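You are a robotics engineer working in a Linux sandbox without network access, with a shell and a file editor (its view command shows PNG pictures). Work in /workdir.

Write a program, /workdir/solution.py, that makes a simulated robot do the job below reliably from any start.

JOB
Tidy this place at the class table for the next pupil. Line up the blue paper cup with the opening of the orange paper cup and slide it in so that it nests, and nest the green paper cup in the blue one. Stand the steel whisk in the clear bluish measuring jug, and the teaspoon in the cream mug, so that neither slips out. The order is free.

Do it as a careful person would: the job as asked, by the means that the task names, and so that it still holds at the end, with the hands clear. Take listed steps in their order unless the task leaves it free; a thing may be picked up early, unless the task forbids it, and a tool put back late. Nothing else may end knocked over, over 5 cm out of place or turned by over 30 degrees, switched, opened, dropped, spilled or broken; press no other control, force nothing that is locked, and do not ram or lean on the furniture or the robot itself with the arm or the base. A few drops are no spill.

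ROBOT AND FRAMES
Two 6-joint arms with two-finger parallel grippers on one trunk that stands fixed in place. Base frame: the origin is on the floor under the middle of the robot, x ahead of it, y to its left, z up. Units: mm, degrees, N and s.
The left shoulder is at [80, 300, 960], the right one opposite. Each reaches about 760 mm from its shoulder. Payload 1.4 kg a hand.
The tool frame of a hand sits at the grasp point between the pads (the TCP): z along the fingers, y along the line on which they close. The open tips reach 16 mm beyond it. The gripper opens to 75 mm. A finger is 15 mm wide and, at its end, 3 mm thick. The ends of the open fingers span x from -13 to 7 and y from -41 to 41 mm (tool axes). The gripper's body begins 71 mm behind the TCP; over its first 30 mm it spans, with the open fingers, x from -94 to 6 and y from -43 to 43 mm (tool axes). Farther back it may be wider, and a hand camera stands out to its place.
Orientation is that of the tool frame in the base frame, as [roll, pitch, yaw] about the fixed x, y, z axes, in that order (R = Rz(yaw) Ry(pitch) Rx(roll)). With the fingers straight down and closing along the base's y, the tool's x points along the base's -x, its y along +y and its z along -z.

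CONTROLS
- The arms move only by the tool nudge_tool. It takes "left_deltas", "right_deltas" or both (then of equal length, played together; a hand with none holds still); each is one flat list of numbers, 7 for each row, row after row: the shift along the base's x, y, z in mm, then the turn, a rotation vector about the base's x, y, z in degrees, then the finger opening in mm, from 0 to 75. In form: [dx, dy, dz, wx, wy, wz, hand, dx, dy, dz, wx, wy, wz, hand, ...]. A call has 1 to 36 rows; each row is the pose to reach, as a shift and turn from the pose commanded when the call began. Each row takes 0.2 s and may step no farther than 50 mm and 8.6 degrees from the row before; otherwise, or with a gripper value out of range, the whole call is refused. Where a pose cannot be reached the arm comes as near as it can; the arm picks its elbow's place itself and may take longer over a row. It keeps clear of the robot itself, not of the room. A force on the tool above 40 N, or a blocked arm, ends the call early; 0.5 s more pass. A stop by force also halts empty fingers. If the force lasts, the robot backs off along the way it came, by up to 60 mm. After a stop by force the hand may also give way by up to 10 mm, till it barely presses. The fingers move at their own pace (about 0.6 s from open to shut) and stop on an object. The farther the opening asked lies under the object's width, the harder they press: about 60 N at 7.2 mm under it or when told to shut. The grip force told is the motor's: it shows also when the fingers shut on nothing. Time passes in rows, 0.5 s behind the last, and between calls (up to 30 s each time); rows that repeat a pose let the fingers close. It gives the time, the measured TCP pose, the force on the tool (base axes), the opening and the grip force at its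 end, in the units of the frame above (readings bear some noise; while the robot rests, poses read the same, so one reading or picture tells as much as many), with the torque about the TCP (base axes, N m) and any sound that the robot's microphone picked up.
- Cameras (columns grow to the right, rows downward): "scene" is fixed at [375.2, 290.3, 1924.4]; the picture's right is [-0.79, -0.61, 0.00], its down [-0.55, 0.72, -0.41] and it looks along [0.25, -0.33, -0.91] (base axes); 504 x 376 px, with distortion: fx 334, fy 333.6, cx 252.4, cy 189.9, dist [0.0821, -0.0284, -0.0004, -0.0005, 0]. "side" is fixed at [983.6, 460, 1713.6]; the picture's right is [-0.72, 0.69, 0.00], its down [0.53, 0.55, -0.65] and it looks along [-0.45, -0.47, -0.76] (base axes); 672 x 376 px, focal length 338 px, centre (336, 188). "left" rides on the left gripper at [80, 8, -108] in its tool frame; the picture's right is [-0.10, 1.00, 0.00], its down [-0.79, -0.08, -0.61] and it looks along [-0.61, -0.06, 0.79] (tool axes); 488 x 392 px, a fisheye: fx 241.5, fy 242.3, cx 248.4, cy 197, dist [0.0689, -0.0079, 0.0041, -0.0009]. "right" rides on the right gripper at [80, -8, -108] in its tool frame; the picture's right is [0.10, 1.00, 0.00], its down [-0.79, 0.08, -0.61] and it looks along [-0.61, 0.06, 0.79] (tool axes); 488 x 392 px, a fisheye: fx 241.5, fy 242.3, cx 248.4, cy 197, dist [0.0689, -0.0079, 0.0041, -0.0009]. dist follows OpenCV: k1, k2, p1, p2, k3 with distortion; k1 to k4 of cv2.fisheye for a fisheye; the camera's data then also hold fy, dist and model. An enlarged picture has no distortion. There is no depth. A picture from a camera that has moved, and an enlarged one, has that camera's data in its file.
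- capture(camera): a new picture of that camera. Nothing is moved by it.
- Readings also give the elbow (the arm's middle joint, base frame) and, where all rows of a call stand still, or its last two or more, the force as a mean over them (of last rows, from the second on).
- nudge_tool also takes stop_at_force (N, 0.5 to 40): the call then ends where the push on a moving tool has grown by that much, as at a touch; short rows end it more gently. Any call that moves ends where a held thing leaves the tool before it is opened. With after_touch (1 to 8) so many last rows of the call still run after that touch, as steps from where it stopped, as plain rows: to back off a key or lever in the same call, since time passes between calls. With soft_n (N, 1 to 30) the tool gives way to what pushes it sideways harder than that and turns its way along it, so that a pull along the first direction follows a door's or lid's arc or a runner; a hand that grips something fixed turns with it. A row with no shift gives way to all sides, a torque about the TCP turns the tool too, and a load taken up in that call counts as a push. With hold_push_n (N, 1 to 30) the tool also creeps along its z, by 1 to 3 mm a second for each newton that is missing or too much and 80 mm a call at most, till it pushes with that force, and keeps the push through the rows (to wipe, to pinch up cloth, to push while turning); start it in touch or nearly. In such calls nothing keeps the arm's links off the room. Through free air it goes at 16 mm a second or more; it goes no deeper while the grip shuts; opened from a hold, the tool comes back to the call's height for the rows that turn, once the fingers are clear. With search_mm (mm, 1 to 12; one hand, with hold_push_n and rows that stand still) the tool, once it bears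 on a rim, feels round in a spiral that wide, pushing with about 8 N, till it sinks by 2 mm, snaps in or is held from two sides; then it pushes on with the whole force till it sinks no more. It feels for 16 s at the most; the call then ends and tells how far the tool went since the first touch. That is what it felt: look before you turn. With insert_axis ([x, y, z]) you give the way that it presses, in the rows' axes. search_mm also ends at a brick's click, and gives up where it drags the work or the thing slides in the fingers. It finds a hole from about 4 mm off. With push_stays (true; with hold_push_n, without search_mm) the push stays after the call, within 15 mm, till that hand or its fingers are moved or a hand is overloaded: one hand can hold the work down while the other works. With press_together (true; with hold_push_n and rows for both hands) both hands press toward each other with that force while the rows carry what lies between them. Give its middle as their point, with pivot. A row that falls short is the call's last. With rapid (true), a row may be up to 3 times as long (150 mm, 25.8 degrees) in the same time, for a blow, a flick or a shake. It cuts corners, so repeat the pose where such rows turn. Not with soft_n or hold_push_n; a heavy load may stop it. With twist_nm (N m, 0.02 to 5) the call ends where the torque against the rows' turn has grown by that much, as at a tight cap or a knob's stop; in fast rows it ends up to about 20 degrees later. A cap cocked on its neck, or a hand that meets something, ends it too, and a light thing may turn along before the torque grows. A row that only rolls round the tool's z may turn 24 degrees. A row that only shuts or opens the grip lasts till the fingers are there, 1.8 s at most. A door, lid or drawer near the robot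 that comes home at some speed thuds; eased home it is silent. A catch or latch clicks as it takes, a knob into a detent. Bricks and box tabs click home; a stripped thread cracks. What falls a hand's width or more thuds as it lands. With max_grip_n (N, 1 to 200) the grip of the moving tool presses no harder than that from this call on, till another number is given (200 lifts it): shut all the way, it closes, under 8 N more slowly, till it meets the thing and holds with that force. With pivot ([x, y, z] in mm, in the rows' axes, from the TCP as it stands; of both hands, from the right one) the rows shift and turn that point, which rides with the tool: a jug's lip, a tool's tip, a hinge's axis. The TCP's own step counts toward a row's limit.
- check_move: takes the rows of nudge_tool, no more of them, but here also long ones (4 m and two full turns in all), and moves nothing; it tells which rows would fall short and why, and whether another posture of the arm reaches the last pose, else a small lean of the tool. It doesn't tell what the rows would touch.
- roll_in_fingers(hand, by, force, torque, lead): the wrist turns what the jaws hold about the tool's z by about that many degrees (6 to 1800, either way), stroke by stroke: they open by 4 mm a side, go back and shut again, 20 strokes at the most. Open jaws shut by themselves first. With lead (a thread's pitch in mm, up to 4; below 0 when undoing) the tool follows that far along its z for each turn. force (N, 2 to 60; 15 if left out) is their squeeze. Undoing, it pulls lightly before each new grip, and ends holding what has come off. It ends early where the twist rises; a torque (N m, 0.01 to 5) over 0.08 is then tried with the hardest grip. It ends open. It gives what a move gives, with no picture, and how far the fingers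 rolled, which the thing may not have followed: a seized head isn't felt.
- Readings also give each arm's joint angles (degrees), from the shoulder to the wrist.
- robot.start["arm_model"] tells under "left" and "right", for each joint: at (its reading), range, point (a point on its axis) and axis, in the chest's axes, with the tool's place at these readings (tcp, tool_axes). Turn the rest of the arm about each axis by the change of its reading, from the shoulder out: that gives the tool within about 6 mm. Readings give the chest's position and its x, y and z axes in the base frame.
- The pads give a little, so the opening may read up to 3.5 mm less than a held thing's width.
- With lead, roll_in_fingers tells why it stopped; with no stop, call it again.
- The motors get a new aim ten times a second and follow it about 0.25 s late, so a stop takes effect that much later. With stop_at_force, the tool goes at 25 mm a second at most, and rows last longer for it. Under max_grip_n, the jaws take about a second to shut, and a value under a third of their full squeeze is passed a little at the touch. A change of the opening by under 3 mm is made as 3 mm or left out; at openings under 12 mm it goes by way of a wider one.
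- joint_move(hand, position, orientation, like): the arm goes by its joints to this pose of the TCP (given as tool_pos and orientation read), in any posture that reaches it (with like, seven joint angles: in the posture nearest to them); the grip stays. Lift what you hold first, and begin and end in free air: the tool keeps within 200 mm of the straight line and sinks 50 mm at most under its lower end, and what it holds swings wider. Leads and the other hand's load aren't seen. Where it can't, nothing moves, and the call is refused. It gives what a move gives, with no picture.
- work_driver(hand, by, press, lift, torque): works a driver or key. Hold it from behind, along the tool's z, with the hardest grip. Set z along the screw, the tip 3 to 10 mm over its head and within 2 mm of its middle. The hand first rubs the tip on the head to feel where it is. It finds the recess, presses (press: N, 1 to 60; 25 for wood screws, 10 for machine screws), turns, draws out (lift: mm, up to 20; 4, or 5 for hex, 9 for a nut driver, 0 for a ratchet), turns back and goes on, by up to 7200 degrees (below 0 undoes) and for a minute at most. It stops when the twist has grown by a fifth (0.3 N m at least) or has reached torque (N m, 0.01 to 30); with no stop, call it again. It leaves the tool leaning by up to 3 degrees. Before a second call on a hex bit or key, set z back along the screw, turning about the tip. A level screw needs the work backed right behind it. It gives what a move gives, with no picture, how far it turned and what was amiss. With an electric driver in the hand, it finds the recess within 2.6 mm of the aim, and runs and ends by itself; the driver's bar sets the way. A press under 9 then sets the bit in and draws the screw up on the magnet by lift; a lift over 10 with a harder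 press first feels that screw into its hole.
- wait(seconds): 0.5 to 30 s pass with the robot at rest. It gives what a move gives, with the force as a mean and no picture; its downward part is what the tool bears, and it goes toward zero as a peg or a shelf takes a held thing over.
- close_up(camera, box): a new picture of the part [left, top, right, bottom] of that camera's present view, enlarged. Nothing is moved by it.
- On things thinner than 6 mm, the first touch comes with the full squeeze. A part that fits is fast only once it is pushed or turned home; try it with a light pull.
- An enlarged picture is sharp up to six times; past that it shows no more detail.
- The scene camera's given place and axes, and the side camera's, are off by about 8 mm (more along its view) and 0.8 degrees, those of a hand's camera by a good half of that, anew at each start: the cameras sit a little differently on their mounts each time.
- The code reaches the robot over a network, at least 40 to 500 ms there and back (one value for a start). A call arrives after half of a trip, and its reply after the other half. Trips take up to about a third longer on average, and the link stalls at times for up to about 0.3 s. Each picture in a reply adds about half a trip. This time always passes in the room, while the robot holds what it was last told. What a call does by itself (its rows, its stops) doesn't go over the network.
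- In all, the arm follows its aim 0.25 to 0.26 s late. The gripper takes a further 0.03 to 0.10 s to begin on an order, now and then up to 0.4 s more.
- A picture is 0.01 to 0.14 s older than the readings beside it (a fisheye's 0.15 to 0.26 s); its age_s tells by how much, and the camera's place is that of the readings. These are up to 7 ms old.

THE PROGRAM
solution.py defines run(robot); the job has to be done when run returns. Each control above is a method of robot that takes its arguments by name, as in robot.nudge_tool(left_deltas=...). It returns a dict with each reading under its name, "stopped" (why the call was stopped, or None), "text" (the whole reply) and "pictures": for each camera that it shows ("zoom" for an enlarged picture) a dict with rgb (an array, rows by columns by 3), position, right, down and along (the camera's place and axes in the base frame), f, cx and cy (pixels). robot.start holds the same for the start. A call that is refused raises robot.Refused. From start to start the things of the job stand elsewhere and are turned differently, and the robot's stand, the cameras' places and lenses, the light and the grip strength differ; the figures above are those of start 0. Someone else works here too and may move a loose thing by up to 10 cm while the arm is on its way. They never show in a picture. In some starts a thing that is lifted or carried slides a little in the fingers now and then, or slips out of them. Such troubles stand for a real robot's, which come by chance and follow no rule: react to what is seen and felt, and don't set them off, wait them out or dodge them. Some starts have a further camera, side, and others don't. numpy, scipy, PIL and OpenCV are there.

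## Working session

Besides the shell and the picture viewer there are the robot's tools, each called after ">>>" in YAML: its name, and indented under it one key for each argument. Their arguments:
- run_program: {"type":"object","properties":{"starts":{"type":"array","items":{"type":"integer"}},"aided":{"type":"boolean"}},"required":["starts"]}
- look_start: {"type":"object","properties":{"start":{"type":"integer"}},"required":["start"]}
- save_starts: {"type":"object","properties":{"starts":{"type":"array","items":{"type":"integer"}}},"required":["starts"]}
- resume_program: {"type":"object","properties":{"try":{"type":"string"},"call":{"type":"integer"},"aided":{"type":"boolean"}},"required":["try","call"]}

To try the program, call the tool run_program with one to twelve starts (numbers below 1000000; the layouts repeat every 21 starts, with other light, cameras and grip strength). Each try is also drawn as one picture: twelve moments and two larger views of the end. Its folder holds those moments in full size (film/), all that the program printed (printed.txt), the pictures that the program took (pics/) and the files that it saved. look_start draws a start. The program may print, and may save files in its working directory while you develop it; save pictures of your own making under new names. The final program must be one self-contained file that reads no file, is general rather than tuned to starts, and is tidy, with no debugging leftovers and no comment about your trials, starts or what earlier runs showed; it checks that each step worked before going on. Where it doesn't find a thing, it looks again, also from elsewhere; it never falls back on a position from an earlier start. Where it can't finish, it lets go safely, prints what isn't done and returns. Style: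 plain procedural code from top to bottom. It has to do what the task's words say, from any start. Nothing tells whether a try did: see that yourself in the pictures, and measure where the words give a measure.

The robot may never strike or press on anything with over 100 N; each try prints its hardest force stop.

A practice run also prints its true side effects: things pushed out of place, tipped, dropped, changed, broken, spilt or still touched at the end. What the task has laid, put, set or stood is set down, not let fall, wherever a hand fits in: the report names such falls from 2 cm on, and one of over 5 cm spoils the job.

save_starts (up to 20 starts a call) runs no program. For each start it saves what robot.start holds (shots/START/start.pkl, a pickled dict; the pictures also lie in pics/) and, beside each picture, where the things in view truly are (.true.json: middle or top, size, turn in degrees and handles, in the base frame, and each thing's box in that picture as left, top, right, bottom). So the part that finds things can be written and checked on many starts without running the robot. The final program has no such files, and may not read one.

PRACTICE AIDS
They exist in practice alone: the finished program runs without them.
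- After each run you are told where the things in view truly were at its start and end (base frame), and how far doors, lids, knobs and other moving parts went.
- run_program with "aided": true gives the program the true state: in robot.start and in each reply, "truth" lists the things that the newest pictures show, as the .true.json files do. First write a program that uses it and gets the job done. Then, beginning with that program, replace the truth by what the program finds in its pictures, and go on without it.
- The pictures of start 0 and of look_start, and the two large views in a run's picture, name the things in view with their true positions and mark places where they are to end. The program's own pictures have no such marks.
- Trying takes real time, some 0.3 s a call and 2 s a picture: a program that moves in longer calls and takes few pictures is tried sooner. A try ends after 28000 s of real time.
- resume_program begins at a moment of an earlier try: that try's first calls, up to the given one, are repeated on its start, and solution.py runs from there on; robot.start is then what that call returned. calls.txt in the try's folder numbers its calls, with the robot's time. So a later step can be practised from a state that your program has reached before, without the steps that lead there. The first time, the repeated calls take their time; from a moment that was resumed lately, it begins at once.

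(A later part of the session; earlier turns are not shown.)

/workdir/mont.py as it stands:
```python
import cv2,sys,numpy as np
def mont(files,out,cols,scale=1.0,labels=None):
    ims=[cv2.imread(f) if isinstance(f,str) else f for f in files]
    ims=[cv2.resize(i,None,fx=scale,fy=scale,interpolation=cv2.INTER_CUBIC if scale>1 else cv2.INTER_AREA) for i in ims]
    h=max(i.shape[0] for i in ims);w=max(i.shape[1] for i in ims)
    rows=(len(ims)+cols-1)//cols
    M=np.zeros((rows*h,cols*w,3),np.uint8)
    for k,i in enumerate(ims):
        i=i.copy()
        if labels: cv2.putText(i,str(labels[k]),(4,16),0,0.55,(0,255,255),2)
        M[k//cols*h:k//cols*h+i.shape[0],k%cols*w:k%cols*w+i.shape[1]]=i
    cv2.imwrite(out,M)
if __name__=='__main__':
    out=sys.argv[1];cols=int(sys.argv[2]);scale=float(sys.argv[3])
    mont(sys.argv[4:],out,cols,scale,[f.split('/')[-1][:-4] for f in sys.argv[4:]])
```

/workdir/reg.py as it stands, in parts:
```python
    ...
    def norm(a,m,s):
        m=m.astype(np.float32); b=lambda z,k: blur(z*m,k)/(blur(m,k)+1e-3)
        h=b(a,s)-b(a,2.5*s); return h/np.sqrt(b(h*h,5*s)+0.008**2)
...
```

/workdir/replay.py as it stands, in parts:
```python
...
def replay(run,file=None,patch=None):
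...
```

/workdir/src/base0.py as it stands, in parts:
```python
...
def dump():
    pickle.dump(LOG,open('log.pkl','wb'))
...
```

View /workdir/v/a.jpg

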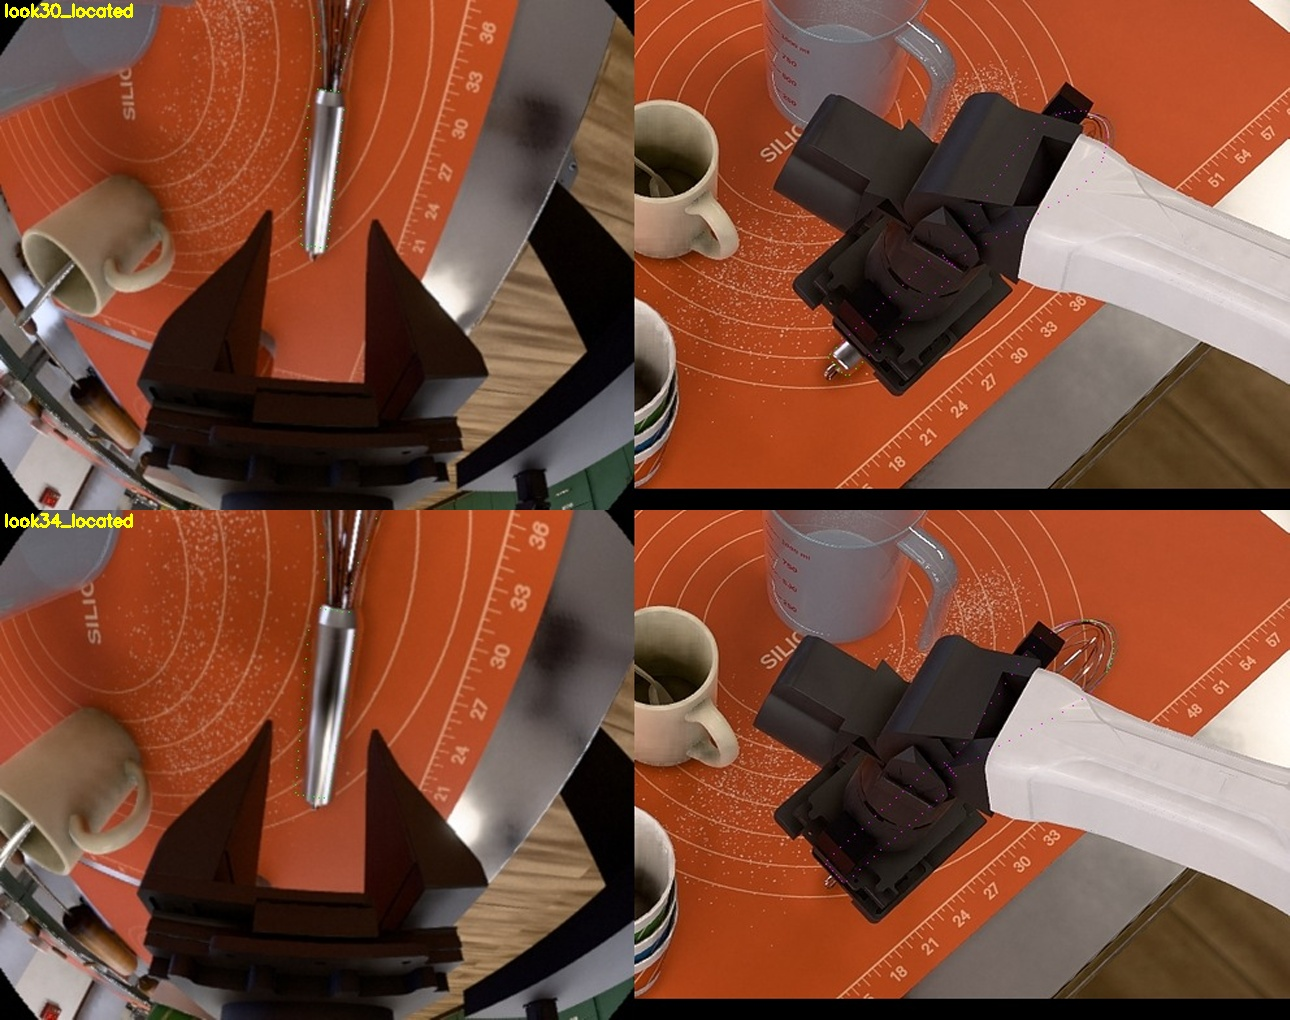

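```bash
cd /workdir; cat > moves.py <<'E'
"""moves.py RUN...: list jumps of things in the recorded truth (aided runs)."""
import pickle,sys,numpy as np
for run in sys.argv[1:]:
    C=pickle.load(open(f'runs/{run}/calls.pkl','rb')); last={}; tools={}
    for i,(n,kw,r) in enumerate(C):
        for h in ('left','right'):
            if h+'_tool_pos' in r: tools[h]=np.array(r[h+'_tool_pos'])
        if 'time_s' in r: t=r['time_s']
        tr=r.get('truth') or []
        for th in tr:
            c=np.array(th['centre']); key=th['name']
            if key.split()[-1]=='cup':
                prev=[k for k in last if k.startswith('cup')]
                if len([k for k in prev])<3 and all(np.linalg.norm(last[k][1]-c)>20 for k in prev): last[f'cup{len(prev)}']=(i,c); continue
                others=[np.array(o['centre']) for o in tr if o is not th and o['name']==th['name']]
                free=[k for k in prev if all(np.linalg.norm(last[k][1]-o)>8 for o in others)] or prev
                key=min(free,key=lambda k:np.linalg.norm(last[k][1]-c))
            if key in last and np.linalg.norm(last[key][1]-c)>15 and abs(last[key][1][2]-c[2])<8 and c[2]<935:
                print(run,key,'calls',last[key][0],i,f't{t:.0f}',last[key][1].round(),c.round(),'tools',[v.round() for v in tools.values()])
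            last[key]=(i,c)
E
python3 moves.py 017_start1 017_start5; python3 mont.py v/a.jpg 1 1.0 runs/017_start5/look52_located.jpg runs/017_start5/look44_inside.jpg runs/017_start5/look05_located.jpg; cat src/30_calib.py | sed -n 1,110p
```

```text
017_start1 baking mat calls 0 0 t0 [ 705. -255.  851.] [700. 453. 851.] tools [array([398., 298., 886.]), array([ 398., -300.,  885.])]
017_start1 baking mat calls 0 1 t4 [700. 453. 851.] [ 705. -255.  851.] tools [array([ 193.,  555., 1147.]), array([ 398., -300.,  885.])]
017_start1 baking mat calls 1 15 t21 [ 705. -255.  851.] [700. 453. 851.] tools [array([ 465.,  235., 1077.]), array([ 195., -552., 1149.])]
017_start1 baking mat calls 21 21 t30 [700. 453. 851.] [ 705. -255.  851.] tools [array([ 596.,  110., 1068.]), array([ 194., -552., 1149.])]
017_start1 baking mat calls 21 22 t31 [ 705. -255.  851.] [700. 453. 851.] tools [array([ 596.,  110., 1068.]), array([ 194., -552., 1149.])]
017_start1 baking mat calls 22 22 t31 [700. 453. 851.] [ 705. -255.  851.] tools [array([ 596.,  110., 1068.]), array([ 194., -552., 1149.])]
017_start1 baking mat calls 22 23 t31 [ 705. -255.  851.] [700. 453. 851.] tools [array([ 596.,  110., 1068.]), array([ 194., -552., 1149.])]
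017_start1 baking mat calls 23 23 t31 [700. 453. 851.] [ 705. -255.  851.] tools [array([ 596.,  110., 1068.]), array([ 194., -552., 1149.])]
017_start1 baking mat calls 48 59 t108 [ 705. -255.  851.] [700. 453. 851.] tools [array([ 508.,  129., 1003.]), array([ 195., -554., 1149.])]
017_start1 baking mat calls 63 63 t112 [700. 453. 851.] [ 705. -255.  851.] tools [array([552., 130., 977.]), array([ 195., -554., 1149.])]
017_start1 baking mat calls 63 64 t113 [ 705. -255.  851.] [700. 453. 851.] tools [array([553., 130., 978.]), array([ 195., -554., 1149.])]
017_start1 baking mat calls 64 64 t113 [700. 453. 851.] [ 705. -255.  851.] tools [array([553., 130., 978.]), array([ 195., -554., 1149.])]
017_start1 baking mat calls 64 65 t114 [ 705. -255.  851.] [700. 453. 851.] tools [array([553., 130., 978.]), array([ 195., -554., 1149.])]
017_start1 baking mat calls 65 65 t114 [700. 453. 851.] [ 705. -255.  851.] tools [array([553., 130., 978.]), array([ 195., -554., 1149.])]
017_start1 baking mat calls 65 66 t114 [ 705. -255.  851.] [700. 453. 851.] tools [array([553., 130., 978.]), array([ 195., -554., 1149.])]
017_start1 baking mat calls 66 66 t114 [700. 453. 851.] [ 705. -255.  851.] tools [array([553., 130., 978.]), array([ 195., -554., 1149.])]
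017_start1 baking mat calls 66 67 t114 [ 705. -255.  851.] [700. 453. 851.] tools [array([553., 130., 978.]), array([ 195., -554., 1149.])]
017_start1 baking mat calls 67 67 t114 [700. 453. 851.] [ 705. -255.  851.] tools [array([553., 130., 978.]), array([ 195., -554., 1149.])]
017_start1 baking mat calls 67 68 t117 [ 705. -255.  851.] [700. 453. 851.] tools [array([553., 130., 949.]), array([ 195., -554., 1148.])]
017_start1 baking mat calls 68 68 t117 [700. 453. 851.] [ 705. -255.  851.] tools [array([553., 130., 949.]), array([ 195., -554., 1148.])]
017_start1 baking mat calls 68 69 t120 [ 705. -255.  851.] [700. 453. 851.] tools [array([553., 131., 947.]), array([ 195., -554., 1148.])]
017_start1 baking mat calls 69 69 t120 [700. 453. 851.] [ 705. -255.  851.] tools [array([553., 131., 947.]), array([ 195., -554., 1148.])]
017_start1 baking mat calls 69 70 t122 [ 705. -255.  851.] [700. 453. 851.] tools [array([553., 132., 978.]), array([ 195., -554., 1148.])]
017_start1 baking mat calls 70 70 t122 [700. 453. 851.] [ 705. -255.  851.] tools [array([553., 132., 978.]), array([ 195., -554., 1148.])]
017_start1 baking mat calls 70 71 t124 [ 705. -255.  851.] [700. 453. 851.] tools [array([553., 132., 978.]), array([ 195., -554., 1148.])]
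017_start1 baking mat calls 71 71 t124 [700. 453. 851.] [ 705. -255.  851.] tools [array([553., 132., 978.]), array([ 195., -554., 1148.])]
017_start1 baking mat calls 71 72 t124 [ 705. -255.  851.] [700. 453. 851.] tools [array([553., 132., 978.]), array([ 195., -554., 1148.])]
017_start1 baking mat calls 72 72 t124 [700. 453. 851.] [ 705. -255.  851.] tools [array([553., 132., 978.]), array([ 195., -554., 1148.])]
017_start1 baking mat calls 72 73 t124 [ 705. -255.  851.] [700. 453. 851.] tools [array([553., 132., 978.]), array([ 195., -554., 1148.])]
017_start1 baking mat calls 73 73 t124 [700. 453. 851.] [ 705. -255.  851.] tools [array([553., 132., 978.]), array([ 195., -554., 1148.])]
017_start1 baking mat calls 73 74 t126 [ 705. -255.  851.] [700. 453. 851.] tools [array([ 550.,  134., 1067.]), array([ 195., -554., 1148.])]
017_start1 baking mat calls 74 75 t128 [700. 453. 851.] [ 705. -255.  851.] tools [array([ 656.,   34., 1110.]), array([ 195., -554., 1148.])]
017_start1 baking mat calls 82 82 t136 [ 705. -255.  851.] [700. 453. 851.] tools [array([663.,  27., 994.]), array([ 195., -554., 1148.])]
017_start1 baking mat calls 82 83 t138 [700. 453. 851.] [ 705. -255.  851.] tools [array([663.,  27., 993.]), array([ 195., -554., 1148.])]
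017_start1 baking mat calls 83 83 t138 [ 705. -255.  851.] [700. 453. 851.] tools [array([663.,  27., 993.]), array([ 195., -554., 1148.])]
017_start1 baking mat calls 83 84 t138 [700. 453. 851.] [ 705. -255.  851.] tools [array([663.,  27., 993.]), array([ 195., -554., 1148.])]
017_start1 baking mat calls 84 84 t138 [ 705. -255.  851.] [700. 453. 851.] tools [array([663.,  27., 993.]), array([ 195., -554., 1148.])]
017_start1 baking mat calls 84 85 t138 [700. 453. 851.] [ 705. -255.  851.] tools [array([663.,  27., 993.]), array([ 195., -554., 1148.])]
017_start1 baking mat calls 85 85 t138 [ 705. -255.  851.] [700. 453. 851.] tools [array([663.,  27., 993.]), array([ 195., -554., 1148.])]
017_start1 baking mat calls 85 86 t140 [700. 453. 851.] [ 705. -255.  851.] tools [array([663.,  27., 994.]), array([ 195., -554., 1148.])]
017_start1 baking mat calls 86 86 t140 [ 705. -255.  851.] [700. 453. 851.] tools [array([663.,  27., 994.]), array([ 195., -554., 1148.])]
017_start1 baking mat calls 86 87 t141 [700. 453. 851.] [ 705. -255.  851.] tools [array([663.,  27., 994.]), array([ 195., -554., 1148.])]
017_start1 baking mat calls 87 87 t141 [ 705. -255.  851.] [700. 453. 851.] tools [array([663.,  27., 994.]), array([ 195., -554., 1148.])]
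017_start1 baking mat calls 87 88 t143 [700. 453. 851.] [ 705. -255.  851.] tools [array([ 662.,   28., 1027.]), array([ 195., -554., 1148.])]
017_start1 baking mat calls 91 103 t160 [ 705. -255.  851.] [700. 453. 851.] tools [array([ 657.,  210., 1013.]), array([ 194., -554., 1148.])]
017_start1 baking mat calls 112 112 t168 [700. 453. 851.] [ 705. -255.  851.] tools [array([705., 181., 954.]), array([ 194., -554., 1148.])]
017_start1 baking mat calls 112 113 t171 [ 705. -255.  851.] [700. 453. 851.] tools [array([706., 180., 953.]), array([ 194., -554., 1148.])]
017_start1 baking mat calls 113 113 t171 [700. 453. 851.] [ 705. -255.  851.] tools [array([706., 180., 953.]), array([ 194., -554., 1148.])]
017_start1 baking mat calls 113 114 t174 [ 705. -255.  851.] [700. 453. 851.] tools [array([705., 181., 979.]), array([ 194., -554., 1148.])]
017_start1 baking mat calls 118 120 t182 [700. 453. 851.] [ 705. -255.  851.] tools [array([ 637.,   43., 1103.]), array([ 194., -554., 1148.])]
017_start1 baking mat calls 132 132 t196 [ 705. -255.  851.] [700. 453. 851.] tools [array([ 644.,   38., 1022.]), array([ 194., -554., 1148.])]
017_start1 baking mat calls 132 133 t198 [700. 453. 851.] [ 705. -255.  851.] tools [array([ 644.,   38., 1022.]), array([ 194., -554., 1148.])]
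017_start1 baking mat calls 133 133 t198 [ 705. -255.  851.] [700. 453. 851.] tools [array([ 644.,   38., 1022.]), array([ 194., -554., 1148.])]
017_start1 baking mat calls 133 134 t198 [700. 453. 851.] [ 705. -255.  851.] tools [array([ 644.,   38., 1022.]), array([ 194., -554., 1148.])]
017_start1 baking mat calls 134 134 t198 [ 705. -255.  851.] [700. 453. 851.] tools [array([ 644.,   38., 1022.]), array([ 194., -554., 1148.])]
017_start1 baking mat calls 134 135 t198 [700. 453. 851.] [ 705. -255.  851.] tools [array([ 644.,   38., 1022.]), array([ 194., -554., 1148.])]
017_start1 baking mat calls 135 135 t198 [ 705. -255.  851.] [700. 453. 851.] tools [array([ 644.,   38., 1022.]), array([ 194., -554., 1148.])]
017_start1 baking mat calls 135 148 t220 [700. 453. 851.] [ 705. -255.  851.] tools [array([ 194.,  553., 1146.]), array([ 540., -110.,  946.])]
017_start5 baking mat calls 0 0 t0 [600. 453. 851.] [ 605. -255.  851.] tools [array([398., 300., 886.]), array([ 306., -302.,  884.])]
017_start5 baking mat calls 1 9 t14 [ 605. -255.  851.] [600. 453. 851.] tools [array([ 438.,  169., 1087.]), array([ 195., -554., 1151.])]
017_start5 baking mat calls 18 18 t30 [600. 453. 851.] [ 605. -255.  851.] tools [array([ 627.,  126., 1074.]), array([ 195., -554., 1152.])]
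017_start5 baking mat calls 18 19 t32 [ 605. -255.  851.] [600. 453. 851.] tools [array([ 627.,  127., 1074.]), array([ 195., -554., 1152.])]
017_start5 baking mat calls 19 19 t32 [600. 453. 851.] [ 605. -255.  851.] tools [array([ 627.,  127., 1074.]), array([ 195., -554., 1152.])]
017_start5 baking mat calls 19 20 t32 [ 605. -255.  851.] [600. 453. 851.] tools [array([ 627.,  127., 1074.]), array([ 195., -554., 1152.])]
017_start5 baking mat calls 20 20 t32 [600. 453. 851.] [ 605. -255.  851.] tools [array([ 627.,  127., 1074.]), array([ 195., -554., 1152.])]
017_start5 baking mat calls 68 69 t128 [ 605. -255.  851.] [600. 453. 851.] tools [array([ 525.,   99., 1109.]), array([ 193., -552., 1147.])]
017_start5 baking mat calls 69 69 t128 [600. 453. 851.] [ 605. -255.  851.] tools [array([ 525.,   99., 1109.]), array([ 193., -552., 1147.])]
017_start5 baking mat calls 70 70 t130 [ 605. -255.  851.] [600. 453. 851.] tools [array([ 581.,   73., 1073.]), array([ 193., -552., 1147.])]
017_start5 baking mat calls 70 71 t131 [600. 453. 851.] [ 605. -255.  851.] tools [array([ 581.,   73., 1073.]), array([ 193., -552., 1147.])]
017_start5 baking mat calls 71 71 t131 [ 605. -255.  851.] [600. 453. 851.] tools [array([ 581.,   73., 1073.]), array([ 193., -552., 1147.])]
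017_start5 baking mat calls 71 72 t131 [600. 453. 851.] [ 605. -255.  851.] tools [array([ 581.,   73., 1073.]), array([ 193., -552., 1147.])]
017_start5 baking mat calls 72 72 t131 [ 605. -255.  851.] [600. 453. 851.] tools [array([ 581.,   73., 1073.]), array([ 193., -552., 1147.])]
017_start5 baking mat calls 72 73 t131 [600. 453. 851.] [ 605. -255.  851.] tools [array([ 581.,   73., 1073.]), array([ 193., -552., 1147.])]
017_start5 baking mat calls 73 73 t131 [ 605. -255.  851.] [600. 453. 851.] tools [array([ 581.,   73., 1073.]), array([ 193., -552., 1147.])]
017_start5 baking mat calls 81 83 t149 [600. 453. 851.] [ 605. -255.  851.] tools [array([ 578.,   70., 1072.]), array([ 193., -552., 1147.])]
017_start5 baking mat calls 83 83 t149 [ 605. -255.  851.] [600. 453. 851.] tools [array([ 578.,   70., 1072.]), array([ 193., -552., 1147.])]
017_start5 baking mat calls 83 84 t150 [600. 453. 851.] [ 605. -255.  851.] tools [array([ 578.,   70., 1072.]), array([ 193., -552., 1147.])]
017_start5 baking mat calls 84 84 t150 [ 605. -255.  851.] [600. 453. 851.] tools [array([ 578.,   70., 1072.]), array([ 193., -552., 1147.])]
017_start5 baking mat calls 84 85 t150 [600. 453. 851.] [ 605. -255.  851.] tools [array([ 578.,   70., 1072.]), array([ 193., -552., 1147.])]
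017_start5 baking mat calls 85 85 t150 [ 605. -255.  851.] [600. 453. 851.] tools [array([ 578.,   70., 1072.]), array([ 193., -552., 1147.])]
017_start5 baking mat calls 85 86 t150 [600. 453. 851.] [ 605. -255.  851.] tools [array([ 578.,   70., 1072.]), array([ 193., -552., 1147.])]
017_start5 baking mat calls 86 86 t150 [ 605. -255.  851.] [600. 453. 851.] tools [array([ 578.,   70., 1072.]), array([ 193., -552., 1147.])]
017_start5 baking mat calls 87 87 t153 [600. 453. 851.] [ 605. -255.  851.] tools [array([ 522.,   96., 1109.]), array([ 193., -552., 1147.])]
017_start5 baking mat calls 117 118 t200 [ 605. -255.  851.] [600. 453. 851.] tools [array([ 527.,   98., 1108.]), array([ 193., -552., 1147.])]
017_start5 baking mat calls 118 118 t200 [600. 453. 851.] [ 605. -255.  851.] tools [array([ 527.,   98., 1108.]), array([ 193., -552., 1147.])]
017_start5 baking mat calls 119 119 t201 [ 605. -255.  851.] [600. 453. 851.] tools [array([ 583.,   73., 1073.]), array([ 192., -552., 1147.])]
017_start5 baking mat calls 119 120 t203 [600. 453. 851.] [ 605. -255.  851.] tools [array([ 583.,   72., 1073.]), array([ 192., -552., 1147.])]
017_start5 baking mat calls 120 120 t203 [ 605. -255.  851.] [600. 453. 851.] tools [array([ 583.,   72., 1073.]), array([ 192., -552., 1147.])]
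017_start5 baking mat calls 120 121 t203 [600. 453. 851.] [ 605. -255.  851.] tools [array([ 583.,   72., 1073.]), array([ 192., -552., 1147.])]
017_start5 baking mat calls 121 121 t203 [ 605. -255.  851.] [600. 453. 851.] tools [array([ 583.,   72., 1073.]), array([ 192., -552., 1147.])]
017_start5 baking mat calls 121 122 t203 [600. 453. 851.] [ 605. -255.  851.] tools [array([ 583.,   72., 1073.]), array([ 192., -552., 1147.])]
017_start5 baking mat calls 122 122 t203 [ 605. -255.  851.] [600. 453. 851.] tools [array([ 583.,   72., 1073.]), array([ 192., -552., 1147.])]
017_start5 baking mat calls 130 131 t218 [600. 453. 851.] [ 605. -255.  851.] tools [array([ 579.,   70., 1166.]), array([ 192., -551., 1147.])]
017_start5 baking mat calls 132 132 t220 [ 605. -255.  851.] [600. 453. 851.] tools [array([ 577.,   70., 1071.]), array([ 192., -551., 1147.])]
017_start5 baking mat calls 132 133 t221 [600. 453. 851.] [ 605. -255.  851.] tools [array([ 577.,   70., 1071.]), array([ 192., -551., 1147.])]
017_start5 baking mat calls 133 133 t221 [ 605. -255.  851.] [600. 453. 851.] tools [array([ 577.,   70., 1071.]), array([ 192., -551., 1147.])]
017_start5 baking mat calls 133 134 t221 [600. 453. 851.] [ 605. -255.  851.] tools [array([ 577.,   70., 1071.]), array([ 192., -551., 1147.])]
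017_start5 baking mat calls 134 134 t221 [ 605. -255.  851.] [600. 453. 851.] tools [array([ 577.,   70., 1071.]), array([ 192., -551., 1147.])]
017_start5 baking mat calls 134 135 t221 [600. 453. 851.] [ 605. -255.  851.] tools [array([ 577.,   70., 1071.]), array([ 192., -551., 1147.])]
017_start5 baking mat calls 135 135 t221 [ 605. -255.  851.] [600. 453. 851.] tools [array([ 577.,   70., 1071.]), array([ 192., -551., 1147.])]
017_start5 baking mat calls 135 136 t224 [600. 453. 851.] [ 605. -255.  851.] tools [array([ 576.,   72., 1165.]), array([ 192., -551., 1147.])]
017_start5 baking mat calls 166 167 t272 [ 605. -255.  851.] [600. 453. 851.] tools [array([ 526.,   99., 1108.]), array([ 192., -551., 1147.])]
017_start5 baking mat calls 167 167 t272 [600. 453. 851.] [ 605. -255.  851.] tools [array([ 526.,   99., 1108.]), array([ 192., -551., 1147.])]
017_start5 baking mat calls 168 168 t273 [ 605. -255.  851.] [600. 453. 851.] tools [array([ 580.,   74., 1070.]), array([ 192., -551., 1147.])]
017_start5 baking mat calls 168 169 t274 [600. 453. 851.] [ 605. -255.  851.] tools [array([ 580.,   74., 1070.]), array([ 192., -551., 1147.])]
017_start5 baking mat calls 169 169 t274 [ 605. -255.  851.] [600. 453. 851.] tools [array([ 580.,   74., 1070.]), array([ 192., -551., 1147.])]
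< truncated lines 107-171 >
...1.]), array([ 194., -552., 1148.])]
017_start5 baking mat calls 468 469 t773 [ 605. -255.  851.] [600. 453. 851.] tools [array([ 608.,  415., 1096.]), array([ 193., -552., 1148.])]
017_start5 baking mat calls 475 476 t786 [600. 453. 851.] [ 605. -255.  851.] tools [array([ 576.,   76., 1151.]), array([ 193., -551., 1149.])]
017_start5 baking mat calls 477 477 t788 [ 605. -255.  851.] [600. 453. 851.] tools [array([ 574.,   75., 1108.]), array([ 193., -551., 1149.])]
017_start5 baking mat calls 477 478 t789 [600. 453. 851.] [ 605. -255.  851.] tools [array([ 574.,   74., 1107.]), array([ 193., -551., 1149.])]
017_start5 baking mat calls 478 478 t789 [ 605. -255.  851.] [600. 453. 851.] tools [array([ 574.,   74., 1107.]), array([ 193., -551., 1149.])]
017_start5 baking mat calls 478 479 t789 [600. 453. 851.] [ 605. -255.  851.] tools [array([ 574.,   74., 1107.]), array([ 193., -551., 1149.])]
017_start5 baking mat calls 479 479 t789 [ 605. -255.  851.] [600. 453. 851.] tools [array([ 574.,   74., 1107.]), array([ 193., -551., 1149.])]
017_start5 baking mat calls 479 480 t789 [600. 453. 851.] [ 605. -255.  851.] tools [array([ 574.,   74., 1107.]), array([ 193., -551., 1149.])]
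017_start5 baking mat calls 480 480 t789 [ 605. -255.  851.] [600. 453. 851.] tools [array([ 574.,   74., 1107.]), array([ 193., -551., 1149.])]
017_start5 baking mat calls 508 510 t850 [600. 453. 851.] [ 605. -255.  851.] tools [array([ 578.,   76., 1102.]), array([ 193., -551., 1148.])]
017_start5 baking mat calls 510 510 t850 [ 605. -255.  851.] [600. 453. 851.] tools [array([ 578.,   76., 1102.]), array([ 193., -551., 1148.])]
017_start5 baking mat calls 510 511 t852 [600. 453. 851.] [ 605. -255.  851.] tools [array([ 578.,   76., 1102.]), array([ 193., -551., 1148.])]
017_start5 baking mat calls 511 511 t852 [ 605. -255.  851.] [600. 453. 851.] tools [array([ 578.,   76., 1102.]), array([ 193., -551., 1148.])]
017_start5 baking mat calls 511 512 t852 [600. 453. 851.] [ 605. -255.  851.] tools [array([ 578.,   76., 1102.]), array([ 193., -551., 1148.])]
017_start5 baking mat calls 512 512 t852 [ 605. -255.  851.] [600. 453. 851.] tools [array([ 578.,   76., 1102.]), array([ 193., -551., 1148.])]
017_start5 baking mat calls 512 513 t852 [600. 453. 851.] [ 605. -255.  851.] tools [array([ 578.,   76., 1102.]), array([ 193., -551., 1148.])]
017_start5 baking mat calls 513 513 t852 [ 605. -255.  851.] [600. 453. 851.] tools [array([ 578.,   76., 1102.]), array([ 193., -551., 1148.])]
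017_start5 baking mat calls 513 514 t854 [600. 453. 851.] [ 605. -255.  851.] tools [array([ 578.,   76., 1144.]), array([ 193., -551., 1148.])]
017_start5 baking mat calls 514 515 t858 [ 605. -255.  851.] [600. 453. 851.] tools [array([ 611.,  415., 1096.]), array([ 193., -551., 1148.])]
017_start5 baking mat calls 521 522 t876 [600. 453. 851.] [ 605. -255.  851.] tools [array([ 575.,   74., 1141.]), array([ 193., -551., 1148.])]
017_start5 baking mat calls 523 523 t878 [ 605. -255.  851.] [600. 453. 851.] tools [array([ 575.,   75., 1102.]), array([ 193., -551., 1148.])]
017_start5 baking mat calls 523 524 t879 [600. 453. 851.] [ 605. -255.  851.] tools [array([ 575.,   75., 1101.]), array([ 193., -551., 1148.])]
017_start5 baking mat calls 524 524 t879 [ 605. -255.  851.] [600. 453. 851.] tools [array([ 575.,   75., 1101.]), array([ 193., -551., 1148.])]
017_start5 baking mat calls 524 525 t879 [600. 453. 851.] [ 605. -255.  851.] tools [array([ 575.,   75., 1101.]), array([ 193., -551., 1148.])]
017_start5 baking mat calls 525 525 t879 [ 605. -255.  851.] [600. 453. 851.] tools [array([ 575.,   75., 1101.]), array([ 193., -551., 1148.])]
017_start5 baking mat calls 525 526 t879 [600. 453. 851.] [ 605. -255.  851.] tools [array([ 575.,   75., 1101.]), array([ 193., -551., 1148.])]
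017_start5 baking mat calls 526 526 t879 [ 605. -255.  851.] [600. 453. 851.] tools [array([ 575.,   75., 1101.]), array([ 193., -551., 1148.])]
017_start5 baking mat calls 554 556 t941 [600. 453. 851.] [ 605. -255.  851.] tools [array([ 575.,   77., 1096.]), array([ 193., -551., 1148.])]
017_start5 baking mat calls 556 556 t941 [ 605. -255.  851.] [600. 453. 851.] tools [array([ 575.,   77., 1096.]), array([ 193., -551., 1148.])]
017_start5 baking mat calls 556 557 t942 [600. 453. 851.] [ 605. -255.  851.] tools [array([ 575.,   77., 1096.]), array([ 193., -551., 1148.])]
017_start5 baking mat calls 557 557 t942 [ 605. -255.  851.] [600. 453. 851.] tools [array([ 575.,   77., 1096.]), array([ 193., -551., 1148.])]
017_start5 baking mat calls 557 558 t942 [600. 453. 851.] [ 605. -255.  851.] tools [array([ 575.,   77., 1096.]), array([ 193., -551., 1148.])]
017_start5 baking mat calls 558 558 t942 [ 605. -255.  851.] [600. 453. 851.] tools [array([ 575.,   77., 1096.]), array([ 193., -551., 1148.])]
017_start5 baking mat calls 558 559 t942 [600. 453. 851.] [ 605. -255.  851.] tools [array([ 575.,   77., 1096.]), array([ 193., -551., 1148.])]
017_start5 baking mat calls 559 559 t942 [ 605. -255.  851.] [600. 453. 851.] tools [array([ 575.,   77., 1096.]), array([ 193., -551., 1148.])]
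017_start5 baking mat calls 559 560 t944 [600. 453. 851.] [ 605. -255.  851.] tools [array([ 575.,   70., 1102.]), array([ 193., -551., 1148.])]
017_start5 baking mat calls 560 560 t944 [ 605. -255.  851.] [600. 453. 851.] tools [array([ 575.,   70., 1102.]), array([ 193., -551., 1148.])]
017_start5 baking mat calls 560 561 t946 [600. 453. 851.] [ 605. -255.  851.] tools [array([ 576.,   72., 1104.]), array([ 193., -551., 1148.])]
017_start5 baking mat calls 563 563 t949 [ 605. -255.  851.] [600. 453. 851.] tools [array([ 576.,   70., 1031.]), array([ 193., -551., 1148.])]
017_start5 baking mat calls 563 564 t950 [600. 453. 851.] [ 605. -255.  851.] tools [array([ 576.,   70., 1031.]), array([ 193., -551., 1148.])]
017_start5 baking mat calls 564 564 t950 [ 605. -255.  851.] [600. 453. 851.] tools [array([ 576.,   70., 1031.]), array([ 193., -551., 1148.])]
017_start5 baking mat calls 564 565 t950 [600. 453. 851.] [ 605. -255.  851.] tools [array([ 576.,   70., 1031.]), array([ 193., -551., 1148.])]
017_start5 baking mat calls 565 565 t950 [ 605. -255.  851.] [600. 453. 851.] tools [array([ 576.,   70., 1031.]), array([ 193., -551., 1148.])]
017_start5 baking mat calls 565 566 t950 [600. 453. 851.] [ 605. -255.  851.] tools [array([ 576.,   70., 1031.]), array([ 193., -551., 1148.])]
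017_start5 baking mat calls 566 566 t950 [ 605. -255.  851.] [600. 453. 851.] tools [array([ 576.,   70., 1031.]), array([ 193., -551., 1148.])]
017_start5 baking mat calls 566 567 t953 [600. 453. 851.] [ 605. -255.  851.] tools [array([ 575.,   71., 1029.]), array([ 193., -551., 1149.])]
017_start5 baking mat calls 567 567 t953 [ 605. -255.  851.] [600. 453. 851.] tools [array([ 575.,   71., 1029.]), array([ 193., -551., 1149.])]
017_start5 baking mat calls 567 568 t954 [600. 453. 851.] [ 605. -255.  851.] tools [array([ 575.,   70., 1029.]), array([ 193., -551., 1149.])]
017_start5 baking mat calls 568 568 t954 [ 605. -255.  851.] [600. 453. 851.] tools [array([ 575.,   70., 1029.]), array([ 193., -551., 1149.])]
017_start5 baking mat calls 568 569 t956 [600. 453. 851.] [ 605. -255.  851.] tools [array([ 575.,   71., 1062.]), array([ 193., -551., 1149.])]
017_start5 baking mat calls 569 569 t956 [ 605. -255.  851.] [600. 453. 851.] tools [array([ 575.,   71., 1062.]), array([ 193., -551., 1149.])]
017_start5 baking mat calls 569 570 t958 [600. 453. 851.] [ 605. -255.  851.] tools [array([ 575.,   71., 1062.]), array([ 193., -551., 1149.])]
017_start5 baking mat calls 570 570 t958 [ 605. -255.  851.] [600. 453. 851.] tools [array([ 575.,   71., 1062.]), array([ 193., -551., 1149.])]
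017_start5 baking mat calls 570 571 t958 [600. 453. 851.] [ 605. -255.  851.] tools [array([ 575.,   71., 1062.]), array([ 193., -551., 1149.])]
017_start5 baking mat calls 571 571 t958 [ 605. -255.  851.] [600. 453. 851.] tools [array([ 575.,   71., 1062.]), array([ 193., -551., 1149.])]
017_start5 baking mat calls 571 572 t958 [600. 453. 851.] [ 605. -255.  851.] tools [array([ 575.,   71., 1062.]), array([ 193., -551., 1149.])]
017_start5 baking mat calls 572 572 t958 [ 605. -255.  851.] [600. 453. 851.] tools [array([ 575.,   71., 1062.]), array([ 193., -551., 1149.])]
017_start5 baking mat calls 572 581 t983 [600. 453. 851.] [ 605. -255.  851.] tools [array([ 195.,  551., 1147.]), array([ 473., -269., 1052.])]
017_start5 baking mat calls 581 582 t987 [ 605. -255.  851.] [600. 453. 851.] tools [array([ 195.,  551., 1147.]), array([333., 110., 947.])]
017_start5 baking mat calls 586 587 t995 [600. 453. 851.] [ 605. -255.  851.] tools [array([ 195.,  551., 1147.]), array([ 433., -389., 1080.])]
017_start5 baking mat calls 595 600 t1021 [ 605. -255.  851.] [600. 453. 851.] tools [array([ 194.,  551., 1146.]), array([333., 108., 945.])]
017_start5 baking mat calls 600 601 t1026 [600. 453. 851.] [ 605. -255.  851.] tools [array([ 194.,  550., 1146.]), array([ 434., -388., 1081.])]


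# ---------------------------------------------------------------- calibration

SCENE_SPREAD = np.array([0.5, 0.5, 0.3, 5, 5, 10])
# The corner of an open fingertip that stands out in the hand camera's picture (tool axes).
FINGERTIPS = np.array([[6.5, -39.2, 16.3], [6.5, 39.2, 16.3]])
# Views of the table for the left hand (x, y, z, azimuth, pitch, roll); the right mirrors them.
CALIBRATION_VIEWS = [
    (440, 170, 1080, -20, 65, 0), (480, 230, 1075, -10, 60, 80), (660, 160, 1075, -5, 28, 85),
    (610, 130, 1070, -15, 42, 0), (470, 0, 1075, -25, 45, -80), (400, 60, 1075, -65, 50, -15)]
PARKED = np.array([-62.0, -12, 82, 72, 90, 0])


def scene_camera(s, picture):
    return shifted(picture, s.scene_error)


def zoom(s, middle, width, height):
    """An enlarged part of the overhead picture, as it is taken (uncorrected)."""
    rows, columns = s.scene["rgb"].shape[:2]
    width, height = min(width, columns), min(height, rows)
    left, top = np.clip(middle[0] - width / 2, 0, columns - width), np.clip(middle[1] - height / 2, 0, rows - height)
    return picture_of(s.robot.close_up(camera="scene", box=[int(v) for v in (left, top, left + width, top + height)]))


def photograph_table(s):
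    """Overlapping overhead pictures of the work area, at about a pixel per millimetre."""
    rows, columns = s.scene["rgb"].shape[:2]
    pixels = project(s.scene, level_grid((AREA[0] + 80, AREA[1] - 80, AREA[2] + 120, AREA[3] - 120), TABLE, 25))
    pixels = pixels[(pixels > 0).all(-1) & (pixels < [columns, rows]).all(-1)]
    size = np.array([columns, rows]) * s.scene["f"] / (s.scene["position"][2] - TABLE + 100)
    low, high = pixels.min(0), pixels.max(0)
    counts = np.maximum(np.ceil((high - low - 0.1 * size) / (0.9 * size)), 1).astype(int)
    middles = [np.linspace(a + w / 2, b - w / 2, n) for a, b, w, n in zip(low, high, size, counts)]
    return [zoom(s, middle, *size) for middle in product(*middles)
            if (np.abs(pixels - middle) < 0.42 * size).all(-1).sum() > 8]


def mosaic(cameras, points):
    """The pictures laid over these points, with their exposures evened out, and what is covered."""
    total, weight = np.zeros(points.shape, np.float32), np.zeros(points.shape[:2], np.float32)
    for camera in cameras:
        colour, inside = sample(camera, points, camera["rgb"])
        colour, shared = colour.astype(np.float32) + 1, inside & (weight > 0)
        if shared.sum() > 500:
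            colour *= np.median(total[shared] / weight[shared][:, None] / colour[shared], 0)
        share = np.minimum(cv2.distanceTransform(inside.astype(np.uint8), cv2.DIST_L2, 3), 30)
        total += colour * share[..., None]
        weight += share
    return total / np.maximum(weight, 1e-6)[..., None], weight > 0


def mat_pixels(rgb):
    return (paleness(rgb) < 0.56) & (rgb[..., 0] > 70) & (rgb[..., 1] < 0.56 * rgb[..., 0])


def map_table(s):
    """A top view of the mats' print, against which the hand cameras find their places."""
    rgb, covered = mosaic([scene_camera(s, tile) for tile in s.tiles], level_grid(AREA, TABLE))
    mats = cv2.morphologyEx((mat_pixels(rgb) & covered).astype(np.uint8), cv2.MORPH_OPEN, disc(3))
    usable = cv2.dilate(cv2.morphologyEx(mats, cv2.MORPH_CLOSE, disc(7)), disc(5)) & covered
    wide = cv2.morphologyEx(cv2.morphologyEx(mats, cv2.MORPH_CLOSE, disc(7)), cv2.MORPH_OPEN, np.ones((70, 70)))
    rows = np.flatnonzero(wide.sum(1) > 100)
    top = np.zeros_like(mats)
    top[max(rows[0] - 60, 0):rows[-1]] = 1
    s.table = SimpleNamespace(print=blur(np.minimum(paleness(rgb), 0.75), 0.8), usable=usable.astype(np.uint8), top=top,
                              front=AREA[0] + rows[0], camera=scene_camera(s, s.scene), error=s.scene_error.copy())


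def contrast(image, mask, sigma):
    """The image's detail at one scale, evened out to the same strength everywhere."""
    mask = mask.astype(np.float32)

    def mean(values, width):
        return blur(values * mask, width) / (blur(mask, width) + 1e-3)

    detail = mean(image, sigma) - mean(image, 2.5 * sigma)
    return detail / np.sqrt(mean(detail * detail, 5 * sigma) + 0.008 ** 2) * mask


def lit_pixels(picture):
    return cv2.erode((picture["rgb"].max(-1) > 60).astype(np.uint8), disc(2))


def seen_sharply(camera, points):
    """Table points that are near enough, and not seen at too flat an angle."""
    return ((points - camera["position"]) ** 2).sum(-1) < 1200 * (camera["position"][2] - TABLE)


def rough_places(s, camera, pivot, wide):
    """The likeliest errors of a hand camera's place, by sliding its top view over the table map."""
    step, reach = 2, 30 if wide else 10
    grid = level_grid(AREA, TABLE, step)[reach:-reach, reach:-reach]
    table = contrast(cv2.resize(s.table.print, None, fx=1 / step, fy=1 / step, interpolation=cv2.INTER_AREA),
                     s.table.usable[::step, ::step], 1.2)
    image = np.dstack([np.minimum(paleness(camera["rgb"]), 0.75), lit_pixels(camera)]).astype(np.float32)
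    sideways, found = unit(cross(UP, pivot - s.arms["left"].base * [1, np.sign(pivot[1]) or 1, 1])), []
    tries = product(np.arange(-10, 11, 2.5), (-2.5, 0, 2.5), (-16, 0, 16)) if wide else product((-1.5, 0, 1.5), [0], [0])
    for tilt, twist, lift in tries:
        rotation = sideways * tilt + UP * twist
        lever = camera["position"] - pivot
        error = np.r_[rotation, turn(rotation) @ lever - lever + UP * lift]
        view, inside = sample(shifted(camera, error), grid, image)
        mask = inside & (view[..., 1] > 0.9) & seen_sharply(camera, grid)
        scores = cv2.matchTemplate(table, contrast(view[..., 0], mask, 1.2), cv2.TM_CCORR)
        _, score, _, (column, row) = cv2.minMaxLoc(scores)
        found.append((score, error + np.array([0, 0, 0, row - reach, column - reach, 0]) * step))
    return [error for _, error in sorted(found, key=lambda f: -f[0])[:3 if wide else 1]]
```

View /workdir/v/a.jpg

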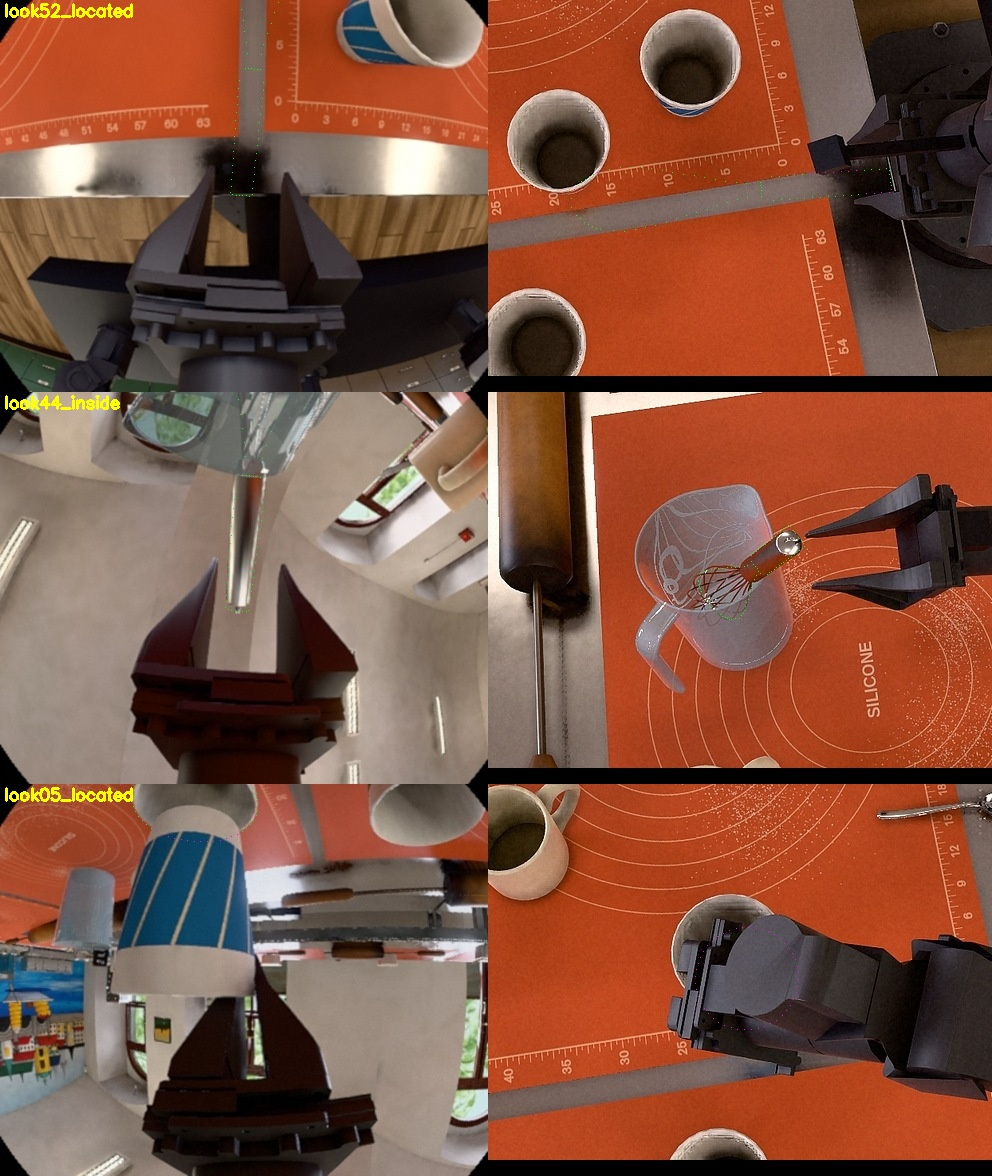

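```bash
cd /workdir; export OMP_NUM_THREADS=1; sed -i "s/        for th in tr:/        for th in [t for t in tr if 'mat' not in t['name']]:/" moves.py; python3 moves.py 017_start1 017_start5 | head -12
cat > samples.py <<'E'
"""samples.py RUN: replay and keep every presence test (thing, cameras, distance from the truth) in RUN/samples.pkl"""
import sys,copy,pickle,numpy as np
from replay import replay
out=[]
def patch(ns):
    def show(s,tag,thing,cameras,before):
        things=copy.deepcopy(s.things); name=next(n for n,t in s.things.items() if t is thing)
        cams=[{k:v for k,v in dict(c,things=things).items() if k!='edges'} for c in cameras]
        out.append((len(ns['CALLS'])-1,tag,name,cams,ns['true_of'](thing)))
    ns['show']=show
replay(sys.argv[1],patch=patch)
pickle.dump(out,open(f'runs/{sys.argv[1]}/samples.pkl','wb')); print(len(out))
E
(time python3 samples.py 017_start1) 2>&1 | grep -v '^$' | head -4 & (time python3 samples.py 017_start5) 2>&1 | grep -v '^$' | head -4; wait; ls -la runs/017_start*/samples.pkl; df -h /workdir | tail -1
```

```text
017_start5 baking spit calls 228 271 t426 [913. 324. 882.] [ 905. -382.  882.] tools [array([ 194.,  552., 1151.]), array([ 758., -138., 1056.])]
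017_start5 baking spit calls 328 365 t583 [ 905. -382.  882.] [913. 324. 882.] tools [array([ 616.,  415., 1069.]), array([ 193., -554., 1152.])]
Not done: the teaspoon is not seen in the mug.
Not done: the whisk is not seen in the jug.
121
real	1m38.758s
Not done: the whisk is not seen in the jug.
243
real	3m44.645s
user	3m41.367s
-rw-r--r-- 1 agent agent 117496564 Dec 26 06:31 runs/017_start1/samples.pkl
-rw-r--r-- 1 agent agent 151957304 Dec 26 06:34 runs/017_start5/samples.pkl
/dev/vda        252G  3.5G   78G   5% /
```

```bash
cd /workdir; python3 - <<'E'
import pickle,numpy as np
C=pickle.load(open('runs/017_start1/calls.pkl','rb'));last=None
for i,(n,kw,r) in enumerate(C):
    for t in r.get('truth') or []:
        c=np.array(t['centre'])
        if t['name'].endswith('cup') and c[2]<910 and abs(c[1])<70:
            if last is None or np.linalg.norm(c-last)>2: print(i,n,c,t['tilt']); last=c
E
sed -n '128,137p' runs/017_start1/calls.txt | cut -c1-200
```

```text
0 start [652.   0. 902.] 0
132 nudge_tool [650.   0. 903.] 3
158 nudge_tool [651.  -3. 902.] 0
159 nudge_tool [646.  -3. 901.] 0
160 nudge_tool [642.   0. 902.] 0
161 nudge_tool [639.   3. 902.] 0
162 nudge_tool [637.   4. 900.] 0
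182 nudge_tool [637.   5. 902.] 0
183 nudge_tool [632.   5. 902.] 0
184 nudge_tool [624.   6. 902.] 0
185 nudge_tool [616.  10. 902.] 0
186 nudge_tool [614.  12. 900.] 0
192 nudge_tool [613.  13. 902.] 0
194 nudge_tool [610.  14. 901.] 0
195 nudge_tool [606.  15. 901.] 0
218 nudge_tool [604.  14. 902.] 0
221 nudge_tool [602.  14. 900.] 0
238 nudge_tool [602.  11. 901.] 0
128 190.1 s capture
129 190.3 s close_up
130 192.1 s nudge_tool
131 193.6 s nudge_tool
132 196.4 s nudge_tool
133 197.6 s wait
134 197.8 s capture
135 198.0 s close_up
136 200.1 s nudge_tool
137 204.4 s nudge_tool
```

```bash
cd /workdir; python3 - <<'E'
import pickle,numpy as np,cv2
from mont import mont
C=pickle.load(open('runs/017_start1/calls.pkl','rb'))
idx=[i for i,(n,kw,r) in enumerate(C) if n=='close_up' and kw['box']==C[55][1].get('box')]
for i in range(50,59): print(i,C[i][0],C[i][1])
import itertools
def tile(first,k): return list(C[first+k][2]['pictures'].values())[0]['rgb'][...,::-1]
ims=[]
for k in (4,):
    a,b=tile(139,k),tile(199,k); ims+=[a,b,cv2.addWeighted(a,.5,b,.5,0)]
for k in (3,):
    a,b=tile(139,k),tile(199,k); ims+=[a,b,cv2.addWeighted(a,.5,b,.5,0)]
mont(ims,'v/a.jpg',3,0.9)
for i in (157,158,159,160,161,182,183,184,185,186): r=C[i][2]; print(i,r['time_s'],r['right_tool_pos'],r['right_ft_force'],r['right_grip_width'],[ (t['name'],t['centre'],t.get('turn')) for t in r['truth'] if 'mat' in t['name'] and t['centre'][1]<0 or 'spoon' in t['name']])
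E
```

```text
50 close_up {'camera': 'scene', 'box': [37, 98, 191, 213]}
51 close_up {'camera': 'scene', 'box': [37, 177, 191, 292]}
52 close_up {'camera': 'scene', 'box': [37, 256, 191, 371]}
53 close_up {'camera': 'scene', 'box': [146, 98, 301, 213]}
54 close_up {'camera': 'scene', 'box': [146, 177, 301, 292]}
55 close_up {'camera': 'scene', 'box': [146, 256, 301, 371]}
56 close_up {'camera': 'scene', 'box': [256, 98, 410, 213]}
57 close_up {'camera': 'scene', 'box': [256, 177, 410, 292]}
58 close_up {'camera': 'scene', 'box': [256, 256, 410, 371]}
157 227.4 [569.7, -80.2, 871.5] [-6.6, -2.0, 0.3] 26.2 [('teaspoon', [551.0, -81.0, 858.0], None), ('baking mat', [705.0, -255.0, 851.0], None)]
158 229.1 [572.9, -78.3, 870.5] [1.7, 0.4, 5.0] 26.2 [('teaspoon', [553.0, -81.0, 858.0], None), ('baking mat', [705.0, -255.0, 851.0], None)]
159 230.6 [573.2, -77.9, 871.9] [-2.4, -1.7, -0.9] 26.2 [('teaspoon', [553.0, -81.0, 858.0], None), ('baking mat', [705.0, -255.0, 851.0], None)]
160 233.0 [573.7, -77.8, 871.9] [2.1, 1.7, 1.4] 6.1 [('teaspoon', [553.0, -79.0, 858.0], None), ('baking mat', [705.0, -255.0, 851.0], None)]
161 235.5 [569.5, -79.9, 898.4] [-1.2, 0.7, 1.1] 0.0 [('teaspoon', [552.0, -78.0, 858.0], None), ('baking mat', [705.0, -255.0, 851.0], None)]
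182 266.2 [569.4, -78.9, 872.2] [-3.6, -2.0, 0.4] 25.9 [('teaspoon', [553.0, -78.0, 858.0], None), ('baking mat', [705.0, -255.0, 851.0], None)]
183 267.9 [572.3, -77.8, 870.5] [-0.7, 0.9, 4.7] 25.9 [('teaspoon', [555.0, -78.0, 858.0], None), ('baking mat', [706.0, -255.0, 851.0], None)]
184 269.3 [572.9, -77.7, 871.5] [-0.8, 0.4, 0.6] 25.9 [('teaspoon', [555.0, -78.0, 858.0], None), ('baking mat', [706.0, -255.0, 851.0], None)]
185 271.7 [573.3, -76.7, 871.7] [-2.0, -0.9, 0.5] 6.1 [('teaspoon', [556.0, -77.0, 859.0], None), ('baking mat', [706.0, -255.0, 851.0], None)]
186 273.8 [567.9, -79.5, 896.4] [-0.8, -0.6, -1.4] 6.1 [('teaspoon', [550.0, -80.0, 883.0], None), ('baking mat', [706.0, -255.0, 851.0], None)]
```

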